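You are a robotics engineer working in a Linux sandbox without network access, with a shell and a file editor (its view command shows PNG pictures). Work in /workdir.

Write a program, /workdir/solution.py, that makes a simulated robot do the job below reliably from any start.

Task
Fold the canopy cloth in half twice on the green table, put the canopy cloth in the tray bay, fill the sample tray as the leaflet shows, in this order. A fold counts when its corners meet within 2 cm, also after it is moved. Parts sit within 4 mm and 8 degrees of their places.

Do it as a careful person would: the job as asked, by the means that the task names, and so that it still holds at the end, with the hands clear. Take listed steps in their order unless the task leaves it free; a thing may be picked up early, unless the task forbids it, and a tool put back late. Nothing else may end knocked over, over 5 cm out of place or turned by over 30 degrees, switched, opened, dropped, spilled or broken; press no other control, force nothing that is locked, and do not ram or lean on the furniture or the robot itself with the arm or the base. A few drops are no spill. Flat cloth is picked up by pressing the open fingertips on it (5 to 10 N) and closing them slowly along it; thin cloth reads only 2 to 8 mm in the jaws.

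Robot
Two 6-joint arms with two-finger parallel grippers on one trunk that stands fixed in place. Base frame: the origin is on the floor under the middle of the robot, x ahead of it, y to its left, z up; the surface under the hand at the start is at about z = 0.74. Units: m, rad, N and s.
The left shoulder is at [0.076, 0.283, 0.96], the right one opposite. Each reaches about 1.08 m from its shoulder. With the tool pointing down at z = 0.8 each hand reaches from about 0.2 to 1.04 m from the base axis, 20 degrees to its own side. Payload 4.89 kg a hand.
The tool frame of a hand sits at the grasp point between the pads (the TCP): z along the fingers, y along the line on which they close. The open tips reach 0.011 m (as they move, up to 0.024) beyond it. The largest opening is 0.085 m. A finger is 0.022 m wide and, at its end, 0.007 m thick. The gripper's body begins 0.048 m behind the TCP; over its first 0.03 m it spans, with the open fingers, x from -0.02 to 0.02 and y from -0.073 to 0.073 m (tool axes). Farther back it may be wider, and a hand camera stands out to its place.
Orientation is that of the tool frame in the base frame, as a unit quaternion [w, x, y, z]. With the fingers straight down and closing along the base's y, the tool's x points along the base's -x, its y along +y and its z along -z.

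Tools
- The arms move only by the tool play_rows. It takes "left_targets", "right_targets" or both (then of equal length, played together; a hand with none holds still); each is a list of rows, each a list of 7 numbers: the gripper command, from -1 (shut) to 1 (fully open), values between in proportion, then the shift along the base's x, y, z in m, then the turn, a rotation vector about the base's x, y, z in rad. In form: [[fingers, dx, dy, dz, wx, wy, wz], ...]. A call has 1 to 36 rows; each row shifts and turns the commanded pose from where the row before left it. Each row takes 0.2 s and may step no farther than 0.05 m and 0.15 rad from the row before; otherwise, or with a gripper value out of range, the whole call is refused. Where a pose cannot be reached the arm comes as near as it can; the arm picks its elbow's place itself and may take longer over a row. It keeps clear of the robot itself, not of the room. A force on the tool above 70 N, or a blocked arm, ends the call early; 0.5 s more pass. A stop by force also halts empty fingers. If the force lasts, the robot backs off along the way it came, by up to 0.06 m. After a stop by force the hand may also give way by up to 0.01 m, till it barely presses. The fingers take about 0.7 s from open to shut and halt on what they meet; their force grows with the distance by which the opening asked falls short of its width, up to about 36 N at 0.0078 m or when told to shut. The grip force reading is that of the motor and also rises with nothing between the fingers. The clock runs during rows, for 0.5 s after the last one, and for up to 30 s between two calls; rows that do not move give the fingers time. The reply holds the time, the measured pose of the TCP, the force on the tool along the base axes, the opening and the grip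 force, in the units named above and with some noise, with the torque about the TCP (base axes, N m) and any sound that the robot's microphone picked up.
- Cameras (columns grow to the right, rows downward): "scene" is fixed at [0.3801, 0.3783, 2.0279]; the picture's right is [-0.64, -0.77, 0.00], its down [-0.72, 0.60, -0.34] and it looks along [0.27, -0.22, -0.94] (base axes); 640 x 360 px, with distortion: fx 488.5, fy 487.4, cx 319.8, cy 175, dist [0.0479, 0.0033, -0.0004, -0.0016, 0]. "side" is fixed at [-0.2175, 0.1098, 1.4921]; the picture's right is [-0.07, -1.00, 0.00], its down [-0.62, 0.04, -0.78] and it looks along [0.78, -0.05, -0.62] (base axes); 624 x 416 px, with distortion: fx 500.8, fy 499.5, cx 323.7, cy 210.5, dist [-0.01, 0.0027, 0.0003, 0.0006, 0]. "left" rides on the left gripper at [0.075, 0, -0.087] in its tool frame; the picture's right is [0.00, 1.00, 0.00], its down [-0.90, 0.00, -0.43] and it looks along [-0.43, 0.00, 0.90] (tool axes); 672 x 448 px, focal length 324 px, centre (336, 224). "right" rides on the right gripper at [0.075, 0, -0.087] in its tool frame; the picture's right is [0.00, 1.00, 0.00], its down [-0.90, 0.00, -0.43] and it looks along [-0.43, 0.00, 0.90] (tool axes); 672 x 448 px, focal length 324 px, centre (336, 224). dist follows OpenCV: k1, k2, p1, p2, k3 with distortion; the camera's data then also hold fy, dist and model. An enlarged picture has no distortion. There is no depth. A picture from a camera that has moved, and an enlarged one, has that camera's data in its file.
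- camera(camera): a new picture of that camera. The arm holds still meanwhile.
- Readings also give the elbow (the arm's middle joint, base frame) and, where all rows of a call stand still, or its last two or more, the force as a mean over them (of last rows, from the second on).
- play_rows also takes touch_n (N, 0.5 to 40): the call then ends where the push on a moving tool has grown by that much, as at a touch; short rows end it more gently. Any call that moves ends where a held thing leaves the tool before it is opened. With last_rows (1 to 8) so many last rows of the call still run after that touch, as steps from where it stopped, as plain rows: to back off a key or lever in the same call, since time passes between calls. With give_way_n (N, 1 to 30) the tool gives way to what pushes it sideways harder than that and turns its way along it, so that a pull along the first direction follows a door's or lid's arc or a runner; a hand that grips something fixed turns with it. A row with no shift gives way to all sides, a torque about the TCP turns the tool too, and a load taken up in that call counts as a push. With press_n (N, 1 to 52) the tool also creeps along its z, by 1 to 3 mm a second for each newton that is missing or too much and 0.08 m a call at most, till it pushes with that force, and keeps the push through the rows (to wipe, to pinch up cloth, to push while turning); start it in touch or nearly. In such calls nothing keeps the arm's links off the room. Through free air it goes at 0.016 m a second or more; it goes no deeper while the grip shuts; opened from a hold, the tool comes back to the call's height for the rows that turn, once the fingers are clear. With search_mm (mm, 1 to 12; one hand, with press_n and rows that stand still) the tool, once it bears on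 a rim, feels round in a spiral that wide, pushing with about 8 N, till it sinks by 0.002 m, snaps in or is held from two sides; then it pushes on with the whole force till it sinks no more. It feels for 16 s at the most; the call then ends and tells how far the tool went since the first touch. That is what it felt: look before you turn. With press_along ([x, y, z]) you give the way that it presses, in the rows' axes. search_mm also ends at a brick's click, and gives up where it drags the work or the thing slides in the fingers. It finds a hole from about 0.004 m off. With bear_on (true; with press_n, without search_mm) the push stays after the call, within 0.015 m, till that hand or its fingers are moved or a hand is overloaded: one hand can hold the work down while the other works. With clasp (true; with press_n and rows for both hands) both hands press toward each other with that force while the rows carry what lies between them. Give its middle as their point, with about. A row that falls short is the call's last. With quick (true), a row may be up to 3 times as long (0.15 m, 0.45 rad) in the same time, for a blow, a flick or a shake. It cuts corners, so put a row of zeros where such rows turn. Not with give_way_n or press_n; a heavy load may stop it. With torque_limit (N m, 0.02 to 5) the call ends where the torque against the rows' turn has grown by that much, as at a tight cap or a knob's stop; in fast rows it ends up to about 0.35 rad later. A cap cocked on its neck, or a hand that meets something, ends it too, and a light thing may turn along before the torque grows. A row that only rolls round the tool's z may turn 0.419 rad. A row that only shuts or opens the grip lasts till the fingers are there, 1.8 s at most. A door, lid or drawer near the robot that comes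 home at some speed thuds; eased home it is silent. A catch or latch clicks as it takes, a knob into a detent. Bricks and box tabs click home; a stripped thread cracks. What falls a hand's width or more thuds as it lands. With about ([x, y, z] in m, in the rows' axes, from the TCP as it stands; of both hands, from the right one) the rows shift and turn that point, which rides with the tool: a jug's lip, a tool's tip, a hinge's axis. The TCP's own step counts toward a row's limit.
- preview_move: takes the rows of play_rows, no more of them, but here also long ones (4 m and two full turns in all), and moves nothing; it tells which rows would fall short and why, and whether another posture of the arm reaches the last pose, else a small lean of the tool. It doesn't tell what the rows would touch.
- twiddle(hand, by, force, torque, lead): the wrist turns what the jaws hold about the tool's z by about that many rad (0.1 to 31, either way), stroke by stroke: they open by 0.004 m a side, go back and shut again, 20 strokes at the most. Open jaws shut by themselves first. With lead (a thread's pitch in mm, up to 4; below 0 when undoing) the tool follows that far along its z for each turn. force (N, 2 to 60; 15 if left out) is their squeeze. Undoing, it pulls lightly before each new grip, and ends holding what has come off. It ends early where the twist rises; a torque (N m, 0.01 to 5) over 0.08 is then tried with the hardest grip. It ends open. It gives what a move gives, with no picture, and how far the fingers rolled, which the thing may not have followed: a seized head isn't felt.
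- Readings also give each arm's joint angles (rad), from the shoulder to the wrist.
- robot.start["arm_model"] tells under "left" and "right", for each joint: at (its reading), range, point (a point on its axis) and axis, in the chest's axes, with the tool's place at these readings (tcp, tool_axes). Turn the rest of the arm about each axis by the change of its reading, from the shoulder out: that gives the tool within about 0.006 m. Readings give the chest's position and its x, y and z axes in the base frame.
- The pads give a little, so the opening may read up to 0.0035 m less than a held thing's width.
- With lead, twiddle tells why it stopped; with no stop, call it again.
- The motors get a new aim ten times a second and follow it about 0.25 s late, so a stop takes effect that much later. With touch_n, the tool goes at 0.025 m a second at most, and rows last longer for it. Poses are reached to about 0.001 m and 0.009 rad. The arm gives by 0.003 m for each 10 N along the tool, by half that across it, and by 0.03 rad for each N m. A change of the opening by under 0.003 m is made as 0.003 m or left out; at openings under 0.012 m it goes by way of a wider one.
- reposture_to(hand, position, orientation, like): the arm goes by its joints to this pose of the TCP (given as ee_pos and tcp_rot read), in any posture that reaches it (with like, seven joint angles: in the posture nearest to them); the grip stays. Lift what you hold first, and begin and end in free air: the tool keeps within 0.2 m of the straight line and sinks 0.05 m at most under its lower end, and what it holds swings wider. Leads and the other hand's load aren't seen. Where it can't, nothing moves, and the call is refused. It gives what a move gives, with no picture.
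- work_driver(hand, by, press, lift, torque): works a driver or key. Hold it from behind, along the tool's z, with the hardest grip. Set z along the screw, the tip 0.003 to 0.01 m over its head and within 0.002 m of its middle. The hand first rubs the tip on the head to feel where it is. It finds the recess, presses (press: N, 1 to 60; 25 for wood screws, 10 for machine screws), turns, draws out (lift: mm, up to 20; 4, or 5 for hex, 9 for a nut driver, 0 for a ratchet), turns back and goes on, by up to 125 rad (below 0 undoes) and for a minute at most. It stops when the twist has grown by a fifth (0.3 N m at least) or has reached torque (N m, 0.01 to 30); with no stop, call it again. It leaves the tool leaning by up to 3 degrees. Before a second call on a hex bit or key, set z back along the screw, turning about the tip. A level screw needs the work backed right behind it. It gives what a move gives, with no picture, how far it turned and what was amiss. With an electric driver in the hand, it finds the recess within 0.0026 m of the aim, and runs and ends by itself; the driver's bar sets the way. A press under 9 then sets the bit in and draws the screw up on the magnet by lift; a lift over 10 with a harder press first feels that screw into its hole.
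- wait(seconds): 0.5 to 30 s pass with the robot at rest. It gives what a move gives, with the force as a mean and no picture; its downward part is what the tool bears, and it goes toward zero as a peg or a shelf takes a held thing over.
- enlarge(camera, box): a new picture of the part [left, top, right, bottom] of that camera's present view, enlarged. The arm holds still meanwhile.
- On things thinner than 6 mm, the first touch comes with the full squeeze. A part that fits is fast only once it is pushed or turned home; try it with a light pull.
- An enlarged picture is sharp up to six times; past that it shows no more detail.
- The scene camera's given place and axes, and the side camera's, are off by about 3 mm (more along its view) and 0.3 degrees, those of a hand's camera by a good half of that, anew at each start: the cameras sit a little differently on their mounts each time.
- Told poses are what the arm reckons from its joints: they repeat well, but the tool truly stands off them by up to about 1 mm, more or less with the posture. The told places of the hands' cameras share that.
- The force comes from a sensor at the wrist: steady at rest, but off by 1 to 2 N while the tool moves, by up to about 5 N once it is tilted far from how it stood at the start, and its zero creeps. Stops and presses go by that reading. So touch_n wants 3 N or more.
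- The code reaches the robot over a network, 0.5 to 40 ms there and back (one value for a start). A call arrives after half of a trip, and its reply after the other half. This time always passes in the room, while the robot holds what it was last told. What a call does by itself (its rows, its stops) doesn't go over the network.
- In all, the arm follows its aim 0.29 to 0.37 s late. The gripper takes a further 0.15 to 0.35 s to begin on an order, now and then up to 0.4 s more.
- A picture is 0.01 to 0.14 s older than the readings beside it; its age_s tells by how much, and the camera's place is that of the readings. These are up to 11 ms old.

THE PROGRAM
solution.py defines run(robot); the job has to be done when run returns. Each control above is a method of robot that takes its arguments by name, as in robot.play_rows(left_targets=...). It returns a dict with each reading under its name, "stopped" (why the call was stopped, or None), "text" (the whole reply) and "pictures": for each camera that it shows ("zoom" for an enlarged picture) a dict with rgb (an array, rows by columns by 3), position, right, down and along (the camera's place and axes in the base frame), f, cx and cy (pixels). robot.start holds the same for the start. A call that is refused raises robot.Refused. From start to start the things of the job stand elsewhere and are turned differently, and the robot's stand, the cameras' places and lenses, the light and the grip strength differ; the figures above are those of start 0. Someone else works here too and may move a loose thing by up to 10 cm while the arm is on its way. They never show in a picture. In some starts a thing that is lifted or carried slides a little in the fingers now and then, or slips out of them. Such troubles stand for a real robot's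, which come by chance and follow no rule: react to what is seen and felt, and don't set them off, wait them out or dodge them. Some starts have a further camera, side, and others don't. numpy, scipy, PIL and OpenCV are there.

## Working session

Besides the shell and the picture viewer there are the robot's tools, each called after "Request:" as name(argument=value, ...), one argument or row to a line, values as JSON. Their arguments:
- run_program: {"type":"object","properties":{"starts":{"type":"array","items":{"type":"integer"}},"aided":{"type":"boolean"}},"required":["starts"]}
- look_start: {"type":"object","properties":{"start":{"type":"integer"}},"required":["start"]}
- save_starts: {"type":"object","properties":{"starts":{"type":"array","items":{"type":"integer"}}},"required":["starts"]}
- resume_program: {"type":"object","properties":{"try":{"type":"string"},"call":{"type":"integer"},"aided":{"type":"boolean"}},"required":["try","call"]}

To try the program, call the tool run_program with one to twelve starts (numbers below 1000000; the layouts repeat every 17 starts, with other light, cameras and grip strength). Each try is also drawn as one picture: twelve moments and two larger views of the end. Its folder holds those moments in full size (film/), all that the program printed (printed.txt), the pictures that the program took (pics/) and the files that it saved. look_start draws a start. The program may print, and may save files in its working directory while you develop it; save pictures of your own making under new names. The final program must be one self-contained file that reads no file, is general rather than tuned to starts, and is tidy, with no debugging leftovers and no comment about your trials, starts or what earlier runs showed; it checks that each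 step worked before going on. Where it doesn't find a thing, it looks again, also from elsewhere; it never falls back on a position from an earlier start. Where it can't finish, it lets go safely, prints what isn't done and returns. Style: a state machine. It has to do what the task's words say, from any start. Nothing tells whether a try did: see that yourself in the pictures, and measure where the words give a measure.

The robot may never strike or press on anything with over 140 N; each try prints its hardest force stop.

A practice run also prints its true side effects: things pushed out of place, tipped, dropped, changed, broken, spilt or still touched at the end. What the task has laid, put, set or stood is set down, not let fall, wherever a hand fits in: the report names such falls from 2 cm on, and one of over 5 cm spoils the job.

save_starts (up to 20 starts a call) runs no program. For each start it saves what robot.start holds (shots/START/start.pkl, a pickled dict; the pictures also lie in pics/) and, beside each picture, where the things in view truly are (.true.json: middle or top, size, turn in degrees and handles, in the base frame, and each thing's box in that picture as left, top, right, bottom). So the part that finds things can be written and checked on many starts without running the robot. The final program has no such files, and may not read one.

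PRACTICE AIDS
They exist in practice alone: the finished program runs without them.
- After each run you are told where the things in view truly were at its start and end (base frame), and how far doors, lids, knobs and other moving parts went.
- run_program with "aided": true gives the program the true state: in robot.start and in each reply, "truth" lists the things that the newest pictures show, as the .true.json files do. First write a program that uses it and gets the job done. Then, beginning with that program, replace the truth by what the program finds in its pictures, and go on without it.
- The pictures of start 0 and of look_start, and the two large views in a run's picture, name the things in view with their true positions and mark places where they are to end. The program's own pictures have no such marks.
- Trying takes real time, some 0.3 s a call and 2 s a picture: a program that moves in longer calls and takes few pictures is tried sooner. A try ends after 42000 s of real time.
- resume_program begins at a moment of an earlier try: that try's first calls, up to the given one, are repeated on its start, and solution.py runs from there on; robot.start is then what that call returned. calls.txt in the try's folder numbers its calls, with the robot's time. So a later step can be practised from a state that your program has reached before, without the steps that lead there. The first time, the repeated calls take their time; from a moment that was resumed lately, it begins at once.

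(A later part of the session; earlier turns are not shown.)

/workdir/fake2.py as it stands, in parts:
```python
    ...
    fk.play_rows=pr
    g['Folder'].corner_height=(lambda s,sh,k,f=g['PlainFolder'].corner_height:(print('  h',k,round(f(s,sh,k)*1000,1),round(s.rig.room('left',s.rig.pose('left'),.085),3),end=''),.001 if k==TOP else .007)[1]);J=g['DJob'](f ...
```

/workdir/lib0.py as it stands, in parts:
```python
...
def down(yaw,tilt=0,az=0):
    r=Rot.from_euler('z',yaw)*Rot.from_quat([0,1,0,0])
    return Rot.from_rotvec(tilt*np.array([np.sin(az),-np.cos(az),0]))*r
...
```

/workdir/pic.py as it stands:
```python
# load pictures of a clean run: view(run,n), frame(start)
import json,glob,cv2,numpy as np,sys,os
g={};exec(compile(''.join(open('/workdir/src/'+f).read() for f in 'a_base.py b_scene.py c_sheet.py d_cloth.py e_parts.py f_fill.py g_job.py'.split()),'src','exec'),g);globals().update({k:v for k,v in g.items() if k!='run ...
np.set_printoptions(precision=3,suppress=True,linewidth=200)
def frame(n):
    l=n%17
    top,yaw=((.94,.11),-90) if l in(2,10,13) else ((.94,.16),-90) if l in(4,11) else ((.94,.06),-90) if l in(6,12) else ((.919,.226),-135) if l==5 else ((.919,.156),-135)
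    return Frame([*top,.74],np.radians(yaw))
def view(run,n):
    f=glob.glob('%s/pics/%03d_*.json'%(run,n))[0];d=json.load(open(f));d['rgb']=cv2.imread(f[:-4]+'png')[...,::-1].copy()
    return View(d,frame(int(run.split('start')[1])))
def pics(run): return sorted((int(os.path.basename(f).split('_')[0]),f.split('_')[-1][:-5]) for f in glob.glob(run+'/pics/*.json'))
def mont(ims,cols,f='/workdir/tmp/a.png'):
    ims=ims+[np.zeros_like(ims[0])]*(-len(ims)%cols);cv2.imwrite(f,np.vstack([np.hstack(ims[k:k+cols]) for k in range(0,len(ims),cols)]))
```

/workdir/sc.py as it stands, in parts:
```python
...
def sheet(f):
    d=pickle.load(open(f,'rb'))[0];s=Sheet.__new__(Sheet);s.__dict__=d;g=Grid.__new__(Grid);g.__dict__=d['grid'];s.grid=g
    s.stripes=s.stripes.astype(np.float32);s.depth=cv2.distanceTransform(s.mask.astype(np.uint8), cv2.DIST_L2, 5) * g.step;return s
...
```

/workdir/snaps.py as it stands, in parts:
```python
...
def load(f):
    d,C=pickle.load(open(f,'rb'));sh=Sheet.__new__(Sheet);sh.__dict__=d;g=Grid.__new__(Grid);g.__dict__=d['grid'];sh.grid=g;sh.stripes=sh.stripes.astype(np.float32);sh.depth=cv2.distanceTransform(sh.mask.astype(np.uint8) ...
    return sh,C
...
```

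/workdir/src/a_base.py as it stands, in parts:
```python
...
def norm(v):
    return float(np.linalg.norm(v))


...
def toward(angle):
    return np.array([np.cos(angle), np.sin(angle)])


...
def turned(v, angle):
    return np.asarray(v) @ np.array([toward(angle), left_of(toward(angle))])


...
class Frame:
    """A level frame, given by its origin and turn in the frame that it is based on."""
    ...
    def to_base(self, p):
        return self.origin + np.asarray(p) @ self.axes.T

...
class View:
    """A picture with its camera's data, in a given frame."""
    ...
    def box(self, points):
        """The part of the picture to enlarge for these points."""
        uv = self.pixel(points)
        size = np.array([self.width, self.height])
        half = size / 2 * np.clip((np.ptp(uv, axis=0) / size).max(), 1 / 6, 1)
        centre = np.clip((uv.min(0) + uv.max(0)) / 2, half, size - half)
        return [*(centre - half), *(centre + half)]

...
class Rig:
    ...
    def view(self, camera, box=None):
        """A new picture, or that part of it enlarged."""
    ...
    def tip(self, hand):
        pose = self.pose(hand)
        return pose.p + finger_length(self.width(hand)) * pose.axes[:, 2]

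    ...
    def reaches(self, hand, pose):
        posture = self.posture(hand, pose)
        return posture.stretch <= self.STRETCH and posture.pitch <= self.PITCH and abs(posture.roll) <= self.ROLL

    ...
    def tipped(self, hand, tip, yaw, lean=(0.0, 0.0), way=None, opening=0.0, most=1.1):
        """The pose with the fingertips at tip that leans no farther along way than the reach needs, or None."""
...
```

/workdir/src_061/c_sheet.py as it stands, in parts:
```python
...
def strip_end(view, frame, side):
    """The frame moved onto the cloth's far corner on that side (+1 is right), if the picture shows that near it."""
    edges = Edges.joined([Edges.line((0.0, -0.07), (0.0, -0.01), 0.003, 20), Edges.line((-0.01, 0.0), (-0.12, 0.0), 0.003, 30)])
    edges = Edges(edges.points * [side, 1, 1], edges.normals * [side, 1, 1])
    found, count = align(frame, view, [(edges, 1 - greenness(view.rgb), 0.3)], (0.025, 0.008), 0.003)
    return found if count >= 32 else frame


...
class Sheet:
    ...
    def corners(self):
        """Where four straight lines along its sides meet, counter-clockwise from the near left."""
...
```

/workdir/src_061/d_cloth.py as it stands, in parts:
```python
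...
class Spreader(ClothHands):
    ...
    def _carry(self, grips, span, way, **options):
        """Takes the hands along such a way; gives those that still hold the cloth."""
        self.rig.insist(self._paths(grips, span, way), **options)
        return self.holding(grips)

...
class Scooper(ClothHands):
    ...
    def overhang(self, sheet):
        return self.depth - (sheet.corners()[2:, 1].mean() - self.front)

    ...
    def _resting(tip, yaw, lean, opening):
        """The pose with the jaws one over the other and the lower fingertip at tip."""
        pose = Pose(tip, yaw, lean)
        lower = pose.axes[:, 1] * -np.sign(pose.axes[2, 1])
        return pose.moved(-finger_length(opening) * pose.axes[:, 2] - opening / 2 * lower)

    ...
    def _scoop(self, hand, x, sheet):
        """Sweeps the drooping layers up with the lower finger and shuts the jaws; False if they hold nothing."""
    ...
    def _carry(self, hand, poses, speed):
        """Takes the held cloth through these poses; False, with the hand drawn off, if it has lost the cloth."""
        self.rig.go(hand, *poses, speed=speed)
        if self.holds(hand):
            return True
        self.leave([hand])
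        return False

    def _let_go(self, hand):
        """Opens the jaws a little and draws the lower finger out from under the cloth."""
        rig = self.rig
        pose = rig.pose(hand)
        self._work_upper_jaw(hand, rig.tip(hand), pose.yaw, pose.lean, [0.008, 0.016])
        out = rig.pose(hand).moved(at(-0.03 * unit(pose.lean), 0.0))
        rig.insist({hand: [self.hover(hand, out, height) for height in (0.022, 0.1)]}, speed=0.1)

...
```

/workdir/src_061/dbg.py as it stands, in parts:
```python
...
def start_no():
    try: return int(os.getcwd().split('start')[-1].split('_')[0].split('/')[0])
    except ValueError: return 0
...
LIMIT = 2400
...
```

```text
truly, at the end (base frame, m): canopy cloth middle [0.523, 0.153, 0.009], its own corners [[0.429, 0.123, 0.012], [0.571, 0.062, 0.008], [0.615, 0.057, 0.001], [0.454, 0.108, 0.001]], 32% lying open; green table top [0.94, 0.11, 0.74], turned -90.0 degrees; tray bay top [0.914, -0.115, 0.745], turned -90.0 degrees; red sample handle middle [0.819, -0.395, 0.779], turned 138.0 degrees; black sample handle middle [0.967, -0.445, 0.779], turned -94.0 degrees; blue sample handle middle [0.989, -0.307, 0.779], turned -140.0 degrees; yellow sample handle middle [1.104, -0.302, 0.779], turned 36.0 degrees; black sample runner middle [0.731, -0.279, 0.762], turned 95.0 degrees; white sample runner middle [0.615, -0.287, 0.762], turned 84.0 degrees; brown sample knob middle [0.692, -0.428, 0.759], turned -9.0 degrees; pink sample knob middle [0.906, -0.38, 0.759], turned 137.0 degrees; brown sample ferrule middle [0.907, -0.274, 0.767], turned 55.0 degrees; gold sample ferrule middle [0.759, -0.42, 0.767], turned -65.0 degrees; silver sample finial middle [0.702, -0.372, 0.755], turned -88.0 degrees; teal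 sample finial middle [0.638, -0.379, 0.755], turned -31.0 degrees
0.31 s 0.36 P2 0.78 s 0.71 P2 0.95/13,6,5,3 e0 0.96/14n,6,5,3 r0 0.95/13,6,5,3 b0 0.96/11,6,6,2 c 0.97/10,6,5,2 o0 0.96/12,6,5,2 SQ16 1.00/11,5,5,2 h1=8.3(10) h3=1.0(2) fold_once 0.50 [12,12,277] B2.8,4.3 e 0.48 [12,12,271] fold_again [31,45,198] finish
Stopped, as the cloth was not found. Not done: fold the cloth in half twice; put the cloth in the tray bay; set the red handle in its socket; set the black handle in its socket; set the blue handle in its socket; set the yellow handle in its socket; set the black runner in its socket; set the white runner in its socket; set the brown knob in its socket; set the pink knob in its socket; set the brown ferrule in its socket; set the gold ferrule in its socket; set the silver finial in its socket; set the teal finial in its socket.

start 976: the program ran to its end; ended at 327 s after 168 calls; force stops 0; side effects: sc cloth on the floor; picture: runs/062_start976/film.png
truly, at the start (base frame, m): canopy cloth middle [0.867, 0.306, 0.755], its own corners [[0.902, 0.443, 0.752], [0.865, 0.335, 0.741], [0.891, 0.23, 0.741], [0.977, 0.305, 0.741]], 32% lying open; green table top [0.919, 0.156, 0.74], turned -135.0 degrees; tray bay top [0.742, 0.015, 0.745], turned -135.0 degrees; red sample handle middle [0.583, -0.14, 0.779], turned 33.0 degrees; black sample handle middle [0.636, -0.096, 0.779], turned -8.0 degrees; blue sample handle middle [0.667, -0.209, 0.779], turned 162.0 degrees; yellow sample handle middle [0.746, -0.257, 0.779], turned 125.0 degrees; black sample runner middle [0.532, -0.21, 0.762], turned 45.0 degrees; white sample runner middle [0.423, 0.084, 0.762], turned 35.0 degrees; brown sample knob middle [0.376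, 0.043, 0.759], turned 165.0 degrees; pink sample knob middle [0.449, -0.109, 0.759], turned -178.0 degrees; brown sample ferrule middle [0.528, -0.104, 0.767], turned -115.0 degrees; gold sample ferrule middle [0.548, -0.023, 0.767], turned 74.0 degrees; silver sample finial middle [0.387, -0.033, 0.755], turned 16.0 degrees; teal sample finial middle [0.505, 0.055, 0.755], turned -88.0 degrees; sample tray middle [0.677, 0.08, 0.752], turned -135.0 degrees
truly, at the end (base frame, m): canopy cloth middle [0.67, 0.4, 0.014], its own corners [[0.679, 0.416, 0.003], [0.603, 0.342, 0.001], [0.637, 0.296, 0.001], [0.635, 0.326, 0.002]], 21% lying open; green table top [0.919, 0.156, 0.74], turned -135.0 degrees; tray bay top [0.742, 0.015, 0.745], turned -135.0 degrees; red sample handle middle [0.583, -0.14, 0.779], turned 33.0 degrees; black sample handle middle [0.636, -0.096, 0.779], turned -8.0 degrees; blue sample handle middle [0.667, -0.209, 0.779], turned 162.0 degrees; yellow sample handle middle [0.746, -0.257, 0.779], turned 125.0 degrees; black sample runner middle [0.532, -0.21, 0.762], turned 45.0 degrees; white sample runner middle [0.423, 0.084, 0.762], turned 35.0 degrees; brown sample knob middle [0.376, 0.043, 0.759], turned 165.0 degrees; pink sample knob middle [0.449, -0.109, 0.759], turned -178.0 degrees; brown sample ferrule middle [0.528, -0.104, 0.767], turned -115.0 degrees; gold sample ferrule middle [0.548, -0.023, 0.767], turned 74.0 degrees; silver sample finial middle [0.387, -0.033, 0.755], turned 16.0 degrees; teal sample finial middle [0.505, 0.055, 0.755], turned -88.0 degrees; sample tray middle [0.677, 0.08, 0.752], turned -135.0 degrees
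0.31 P2 0.64 s 0.60 s 0.62 P2 1.00/1,4,12n,4 e2 0.99/1,4,8n,4 SQ9 1.01/1,3,10n,4 h1=1.4(1) h3=3.8(3) fold_once 0.51 [7,7,289] B5.6,3.9 e 0.50 [5,6,281] fold_again [30,36,127] finish
Stopped, as the cloth was not found. Not done: fold the cloth in half twice; put the cloth in the tray bay; set the red handle in its socket; set the black handle in its socket; set the blue handle in its socket; set the yellow handle in its socket; set the black runner in its socket; set the white runner in its socket; set the brown knob in its socket; set the pink knob in its socket; set the brown ferrule in its socket; set the gold ferrule in its socket; set the silver finial in its socket; set the teal finial in its socket.

start 958: the program ran to its end; ended at 427 s after 220 calls; force stops 0; side effects: sc cloth on the floor; picture: runs/062_start958/film.png
truly, at the start (base frame, m): canopy cloth middle [0.784, 0.128, 0.756], its own corners [[0.689, 0.23, 0.755], [0.759, 0.154, 0.741], [0.863, 0.104, 0.741], [0.861, 0.183, 0.741]], 30% lying open; green table top [0.94, 0.06, 0.74], turned -90.0 degrees; tray bay top [0.914, -0.165, 0.745], turned -90.0 degrees; red sample handle middle [0.823, -0.316, 0.779], turned 77.0 degrees; black sample handle middle [0.977, -0.372, 0.779], turned 117.0 degrees; blue sample handle middle [1.109, -0.384, 0.779], turned 71.0 degrees; yellow sample handle middle [0.832, -0.481, 0.779], turned 143.0 degrees; black sample runner middle [0.872, -0.379, 0.762], turned -173.0 degrees; white sample runner middle [0.627, -0.341, 0.762], turned 176.0 degrees; brown sample knob middle [0.725, -0.351, 0.759], turned 71.0 degrees; pink sample knob middle [1.009, -0.44, 0.759], turned 51.0 degrees; brown sample ferrule middle [0.643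, -0.446, 0.767], turned 158.0 degrees; gold sample ferrule middle [0.763, -0.453, 0.767], turned -124.0 degrees; silver sample finial middle [0.788, -0.394, 0.755], turned 73.0 degrees; teal sample finial middle [1.04, -0.327, 0.755], turned -17.0 degrees; sample tray middle [0.822, -0.165, 0.752], turned -90.0 degrees
truly, at the end (base frame, m): canopy cloth middle [0.632, 0.152, 0.014], its own corners [[0.67, 0.141, 0.001], [0.67, 0.125, 0.001], [0.621, 0.035, 0.001], [0.621, 0.06, 0.001]], 26% lying open; green table top [0.94, 0.06, 0.74], turned -90.0 degrees; tray bay top [0.914, -0.165, 0.745], turned -90.0 degrees; red sample handle middle [0.823, -0.316, 0.779], turned 77.0 degrees; black sample handle middle [0.977, -0.372, 0.779], turned 117.0 degrees; blue sample handle middle [1.109, -0.384, 0.779], turned 71.0 degrees; yellow sample handle middle [0.832, -0.481, 0.779], turned 143.0 degrees; black sample runner middle [0.872, -0.379, 0.762], turned -173.0 degrees; white sample runner middle [0.627, -0.341, 0.762], turned 176.0 degrees; brown sample knob middle [0.725, -0.351, 0.759], turned 71.0 degrees; pink sample knob middle [1.009, -0.44, 0.759], turned 51.0 degrees; brown sample ferrule middle [0.643, -0.446, 0.767], turned 158.0 degrees; gold sample ferrule middle [0.763, -0.453, 0.767], turned -124.0 degrees; silver sample finial middle [0.788, -0.394, 0.755], turned 73.0 degrees; teal sample finial middle [1.04, -0.327, 0.755], turned -17.0 degrees
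0.29 s 0.31 s 0.35 P1 0.40 s 0.40 P2 0.96/5,2,4b,13n e3 0.97/5,2,4b,9n r3 0.98/5,2,4b,9n o3 0.98/5,2,4b,9n FLIP 0.62 [68,74,289] P2 1.00/5n,3,1,4 SQ6 1.01/6n,2,1,3 h1=2.1(1) h3=1.4(1) fold_once 0.51 [3,14,282] B1.9,2.1 e 0.50 [5,17,282] fold_again [16,25,117] finish
Stopped, as the cloth was not found. Not done: fold the cloth in half twice; put the cloth in the tray bay; set the red handle in its socket; set the black handle in its socket; set the blue handle in its socket; set the yellow handle in its socket; set the black runner in its socket; set the white runner in its socket; set the brown knob in its socket; set the pink knob in its socket; set the brown ferrule in its socket; set the gold ferrule in its socket; set the silver finial in its socket; set the teal finial in its socket.

start 955: the program ran to its end; ended at 568 s after 286 calls; force stops 0; side effects: sc cloth on the floor; picture: runs/062_start955/film.png
truly, at the start (base frame, m): canopy cloth middle [0.868, 0.273, 0.752], its own corners [[0.827, 0.409, 0.743], [0.867, 0.327, 0.741], [0.903, 0.246, 0.741], [0.921, 0.265, 0.761]], 36% lying open; green table top [0.919, 0.156, 0.74], turned -135.0 degrees; tray bay top [0.742, 0.015, 0.745], turned -135.0 degrees; red sample handle middle [0.436, -0.109, 0.779], turned -149.0 degrees; black sample handle middle [0.537, -0.058, 0.779], turned 105.0 degrees; blue sample handle middle [0.568, -0.255, 0.779], turned -21.0 degrees; yellow sample handle middle [0.533, -0.187, 0.779], turned 52.0 degrees; black sample runner middle [0.779, -0.248, 0.762], turned -97.0 degrees; white sample runner middle [0.529, 0.018, 0.762], turned -133.0 degrees; brown sample knob middle [0.472, -0.025, 0.759], turned -128.0 degrees; pink sample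 knob middle [0.382, 0.075, 0.759], turned -99.0 degrees; brown sample ferrule middle [0.618, -0.184, 0.767], turned 167.0 degrees; gold sample ferrule middle [0.712, -0.276, 0.767], turned -55.0 degrees; silver sample finial middle [0.639, -0.102, 0.755], turned 86.0 degrees; teal sample finial middle [0.36, 0.016, 0.755], turned -103.0 degrees; sample tray middle [0.677, 0.08, 0.752], turned -135.0 degrees
truly, at the end (base frame, m): canopy cloth middle [0.616, 0.427, 0.01], its own corners [[0.684, 0.37, 0.001], [0.695, 0.311, 0.003], [0.526, 0.365, 0.011], [0.503, 0.385, 0.007]], 33% lying open; green table top [0.919, 0.156, 0.74], turned -135.0 degrees; tray bay top [0.742, 0.015, 0.745], turned -135.0 degrees; red sample handle middle [0.436, -0.109, 0.779], turned -149.0 degrees; black sample handle middle [0.537, -0.058, 0.779], turned 105.0 degrees; blue sample handle middle [0.568, -0.255, 0.779], turned -21.0 degrees; yellow sample handle middle [0.533, -0.187, 0.779], turned 52.0 degrees; black sample runner middle [0.779, -0.248, 0.762], turned -97.0 degrees; white sample runner middle [0.529, 0.018, 0.762], turned -133.0 degrees; brown sample knob middle [0.472, -0.025, 0.759], turned -128.0 degrees; pink sample knob middle [0.382, 0.075, 0.759], turned -99.0 degrees; brown sample ferrule middle [0.618, -0.184, 0.767], turned 167.0 degrees; gold sample ferrule middle [0.712, -0.276, 0.767], turned -55.0 degrees; silver sample finial middle [0.639, -0.102, 0.755], turned 86.0 degrees; teal sample finial middle [0.36, 0.016, 0.755], turned -103.0 degrees; sample tray middle [0.677, 0.08, 0.752], turned -135.0 degrees
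0.36 P2 0.67 s 0.55 s 0.54 P2 0.56 s 0.49 P2 0.92/4,18,38,4 c 0.96/4,0,22,5 e2 0.97/4,0,7b,4 o2 0.97/4,0,6b,4 FLIP 0.62 [70,71,302] P2 0.99/2,3,7,2 e2 1.00/2,4,2,2 SQ5 1.01/2,4,2,2 h1=1.4(1) h3=4.1(3) fold_once 0.51 [3,3,283] B2.6,2.3 e 0.50 [3,4,284] fold_again 0.26 [3,3,201] e 0.48 [10,21,277] fold_again [31,60,206] finish
Stopped, as the cloth was not found. Not done: fold the cloth in half twice; put the cloth in the tray bay; set the red handle in its socket; set the black handle in its socket; set the blue handle in its socket; set the yellow handle in its socket; set the black runner in its socket; set the white runner in its socket; set the brown knob in its socket; set the pink knob in its socket; set the brown ferrule in its socket; set the gold ferrule in its socket; set the silver finial in its socket; set the teal finial in its socket.

start 971: the program ran to its end; ended at 1308 s after 809 calls; force stops 0; side effects: none; picture: runs/062_start971/film.png
truly, at the start (base frame, m): canopy cloth middle [0.812, 0.187, 0.758], its own corners [[0.752, 0.297, 0.741], [0.803, 0.202, 0.741], [0.852, 0.159, 0.744], [0.78, 0.227, 0.777]], 22% lying open; green table top [0.94, 0.11, 0.74], turned -90.0 degrees; tray bay top [0.914, -0.115, 0.745], turned -90.0 degrees; red sample handle middle [0.966, -0.292, 0.779], turned 33.0 degrees; black sample handle middle [1.07, -0.321, 0.779], turned 177.0 degrees; blue sample handle middle [0.992, -0.394, 0.779], turned 81.0 degrees; yellow sample handle middle [0.712, -0.413, 0.779], turned 16.0 degrees; black sample runner middle [0.806, -0.362, 0.762], turned 131.0 degrees; white sample runner middle [0.638, -0.364, 0.762], turned -137.0 degrees; brown sample knob middle [0.685, -0.294,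 0.759], turned -52.0 degrees; pink sample knob middle [0.755, -0.285, 0.759], turned 39.0 degrees; brown sample ferrule middle [0.883, -0.44, 0.767], turned 124.0 degrees; gold sample ferrule middle [0.872, -0.396, 0.767], turned -61.0 degrees; silver sample finial middle [0.906, -0.305, 0.755], turned 160.0 degrees; teal sample finial middle [0.809, -0.267, 0.755], turned 100.0 degrees; sample tray middle [0.822, -0.115, 0.752], turned -90.0 degrees
truly, at the end (base frame, m): canopy cloth middle [0.812, 0.187, 0.758], its own corners [[0.752, 0.297, 0.741], [0.803, 0.202, 0.741], [0.852, 0.159, 0.744], [0.78, 0.227, 0.777]], 22% lying open; green table top [0.94, 0.11, 0.74], turned -90.0 degrees; tray bay top [0.914, -0.115, 0.745], turned -90.0 degrees; red sample handle middle [0.8, -0.041, 0.784], turned 179.0 degrees; black sample handle middle [0.8, -0.09, 0.784], turned -177.0 degrees; blue sample handle middle [0.8, -0.141, 0.784], turned -179.0 degrees; yellow sample handle middle [0.798, -0.189, 0.784], turned -180.0 degrees; black sample runner middle [0.74, -0.04, 0.767], turned 46.0 degrees; white sample runner middle [0.638, -0.364, 0.762], turned -137.0 degrees; brown sample knob middle [0.685, -0.294, 0.759], turned -52.0 degrees; pink sample knob middle [0.755, -0.285, 0.759], turned 39.0 degrees; brown sample ferrule middle [0.883, -0.44, 0.767], turned 124.0 degrees; gold sample ferrule middle [0.872, -0.396, 0.767], turned -61.0 degrees; silver sample finial middle [0.906, -0.305, 0.755], turned 160.0 degrees; teal sample finial middle [0.809, -0.267, 0.755], turned 100.0 degrees

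survey .pS|.pA.pS|.pS|.pS|.p DROP !? survey EpAEpAEpAEpSE| DONE [_0.1_-0.1__0.5] .p DROP !? survey EpAEpAEpSE| DONE [0.2_0.7_0.5] .p DROP !? survey EpAEpAEpSE| DONE [0.2_0.8_0.5] .p DROP !? survey EpAEpSE| DONE [0.3_0.8_0.5] .p DROP !? survey EpAEpSE| DONE [0.3_0.9_0.5] .p DROP !? survey EpAEpSE| DONE [0.3_0.6_0.5] .p DROP !? survey EpAEpAEpSE| DONE [-0.1__0.6__0.5] finish
Stopped, as None. Not done: fold the cloth in half twice; put the cloth in the tray bay; set the white runner in its socket; set the brown knob in its socket; set the pink knob in its socket; set the brown ferrule in its socket; set the gold ferrule in its socket; set the silver finial in its socket; set the teal finial in its socket.

start 977: the program ran to its end; ended at 1399 s after 891 calls; force stops 0; side effects: none; picture: runs/062_start977/film.png
truly, at the start (base frame, m): canopy cloth middle [0.855, 0.336, 0.754], its own corners [[0.868, 0.47, 0.755], [0.853, 0.372, 0.741], [0.878, 0.284, 0.741], [0.919, 0.327, 0.755]], 29% lying open; green table top [0.919, 0.156, 0.74], turned -135.0 degrees; tray bay top [0.742, 0.015, 0.745], turned -135.0 degrees; red sample handle middle [0.655, -0.324, 0.779], turned 114.0 degrees; black sample handle middle [0.508, -0.145, 0.779], turned -13.0 degrees; blue sample handle middle [0.468, -0.042, 0.779], turned 61.0 degrees; yellow sample handle middle [0.598, -0.061, 0.779], turned 39.0 degrees; black sample runner middle [0.548, 0.004, 0.762], turned -20.0 degrees; white sample runner middle [0.448, 0.106, 0.762], turned -155.0 degrees; brown sample knob middle [0.417, 0.032, 0.759], turned 147.0 degrees; pink sample knob middle [0.638, -0.147, 0.759], turned -177.0 degrees; brown sample ferrule middle [0.351, 0.026, 0.767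], turned -139.0 degrees; gold sample ferrule middle [0.4, -0.088, 0.767], turned 138.0 degrees; silver sample finial middle [0.43, -0.128, 0.755], turned -17.0 degrees; teal sample finial middle [0.56, -0.109, 0.755], turned 6.0 degrees; sample tray middle [0.677, 0.08, 0.752], turned -135.0 degrees
truly, at the end (base frame, m): canopy cloth middle [0.855, 0.336, 0.754], its own corners [[0.868, 0.47, 0.755], [0.853, 0.372, 0.741], [0.878, 0.284, 0.741], [0.919, 0.327, 0.755]], 29% lying open; green table top [0.919, 0.156, 0.74], turned -135.0 degrees; tray bay top [0.743, 0.015, 0.745], turned -135.0 degrees; red sample handle middle [0.713, 0.15, 0.784], turned 135.0 degrees; black sample handle middle [0.679, 0.114, 0.784], turned 135.0 degrees; blue sample handle middle [0.644, 0.08, 0.784], turned 134.0 degrees; yellow sample handle middle [0.609, 0.044, 0.784], turned 135.0 degrees; black sample runner middle [0.672, 0.191, 0.767], turned -46.0 degrees; white sample runner middle [0.448, 0.106, 0.762], turned -155.0 degrees; brown sample knob middle [0.417, 0.032, 0.759], turned 147.0 degrees; pink sample knob middle [0.638, -0.147, 0.759], turned -177.0 degrees; brown sample ferrule middle [0.351, 0.026, 0.767], turned -139.0 degrees; gold sample ferrule middle [0.4, -0.088, 0.767], turned 138.0 degrees; silver sample finial middle [0.43, -0.128, 0.755], turned -17.0 degrees; teal sample finial middle [0.56, -0.109, 0.755], turned 6.0 degrees; sample tray middle [0.678, 0.08, 0.752], turned -135.0 degrees

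survey .pS|.pS|.pS|.pS|.p DROP !? survey EpAEpAEpSE| DONE [-0.1_-0.1__0.5] .p DROP !? survey EpAEpSE| DONE [-0.2_-0.3__0.5] .p DROP !? survey EpAEpAEpSE| DONE [-1.2__0.5__0.5] .p DROP !? survey EpAEpAEpSE| DONE [0.1_0.7_0.5] .p DROP !? survey EpAEpSE| DONE [-0.3_-0.1__0.5] .p DROP !? survey EpAEpAEpSE| DONE [-0.4_-0.1__0.5] .p DROP !? survey EpAEp!? survey EpAEpSE| DONE [0.5_0.7_0.5] .p DROP !? survey EpAEpSE| DONE [-0.9__0.7__0.5] finish
Stopped, as None. Not done: fold the cloth in half twice; put the cloth in the tray bay; set the white runner in its socket; set the brown knob in its socket; set the pink knob in its socket; set the brown ferrule in its socket; set the gold ferrule in its socket; set the silver finial in its socket; set the teal finial in its socket.
```

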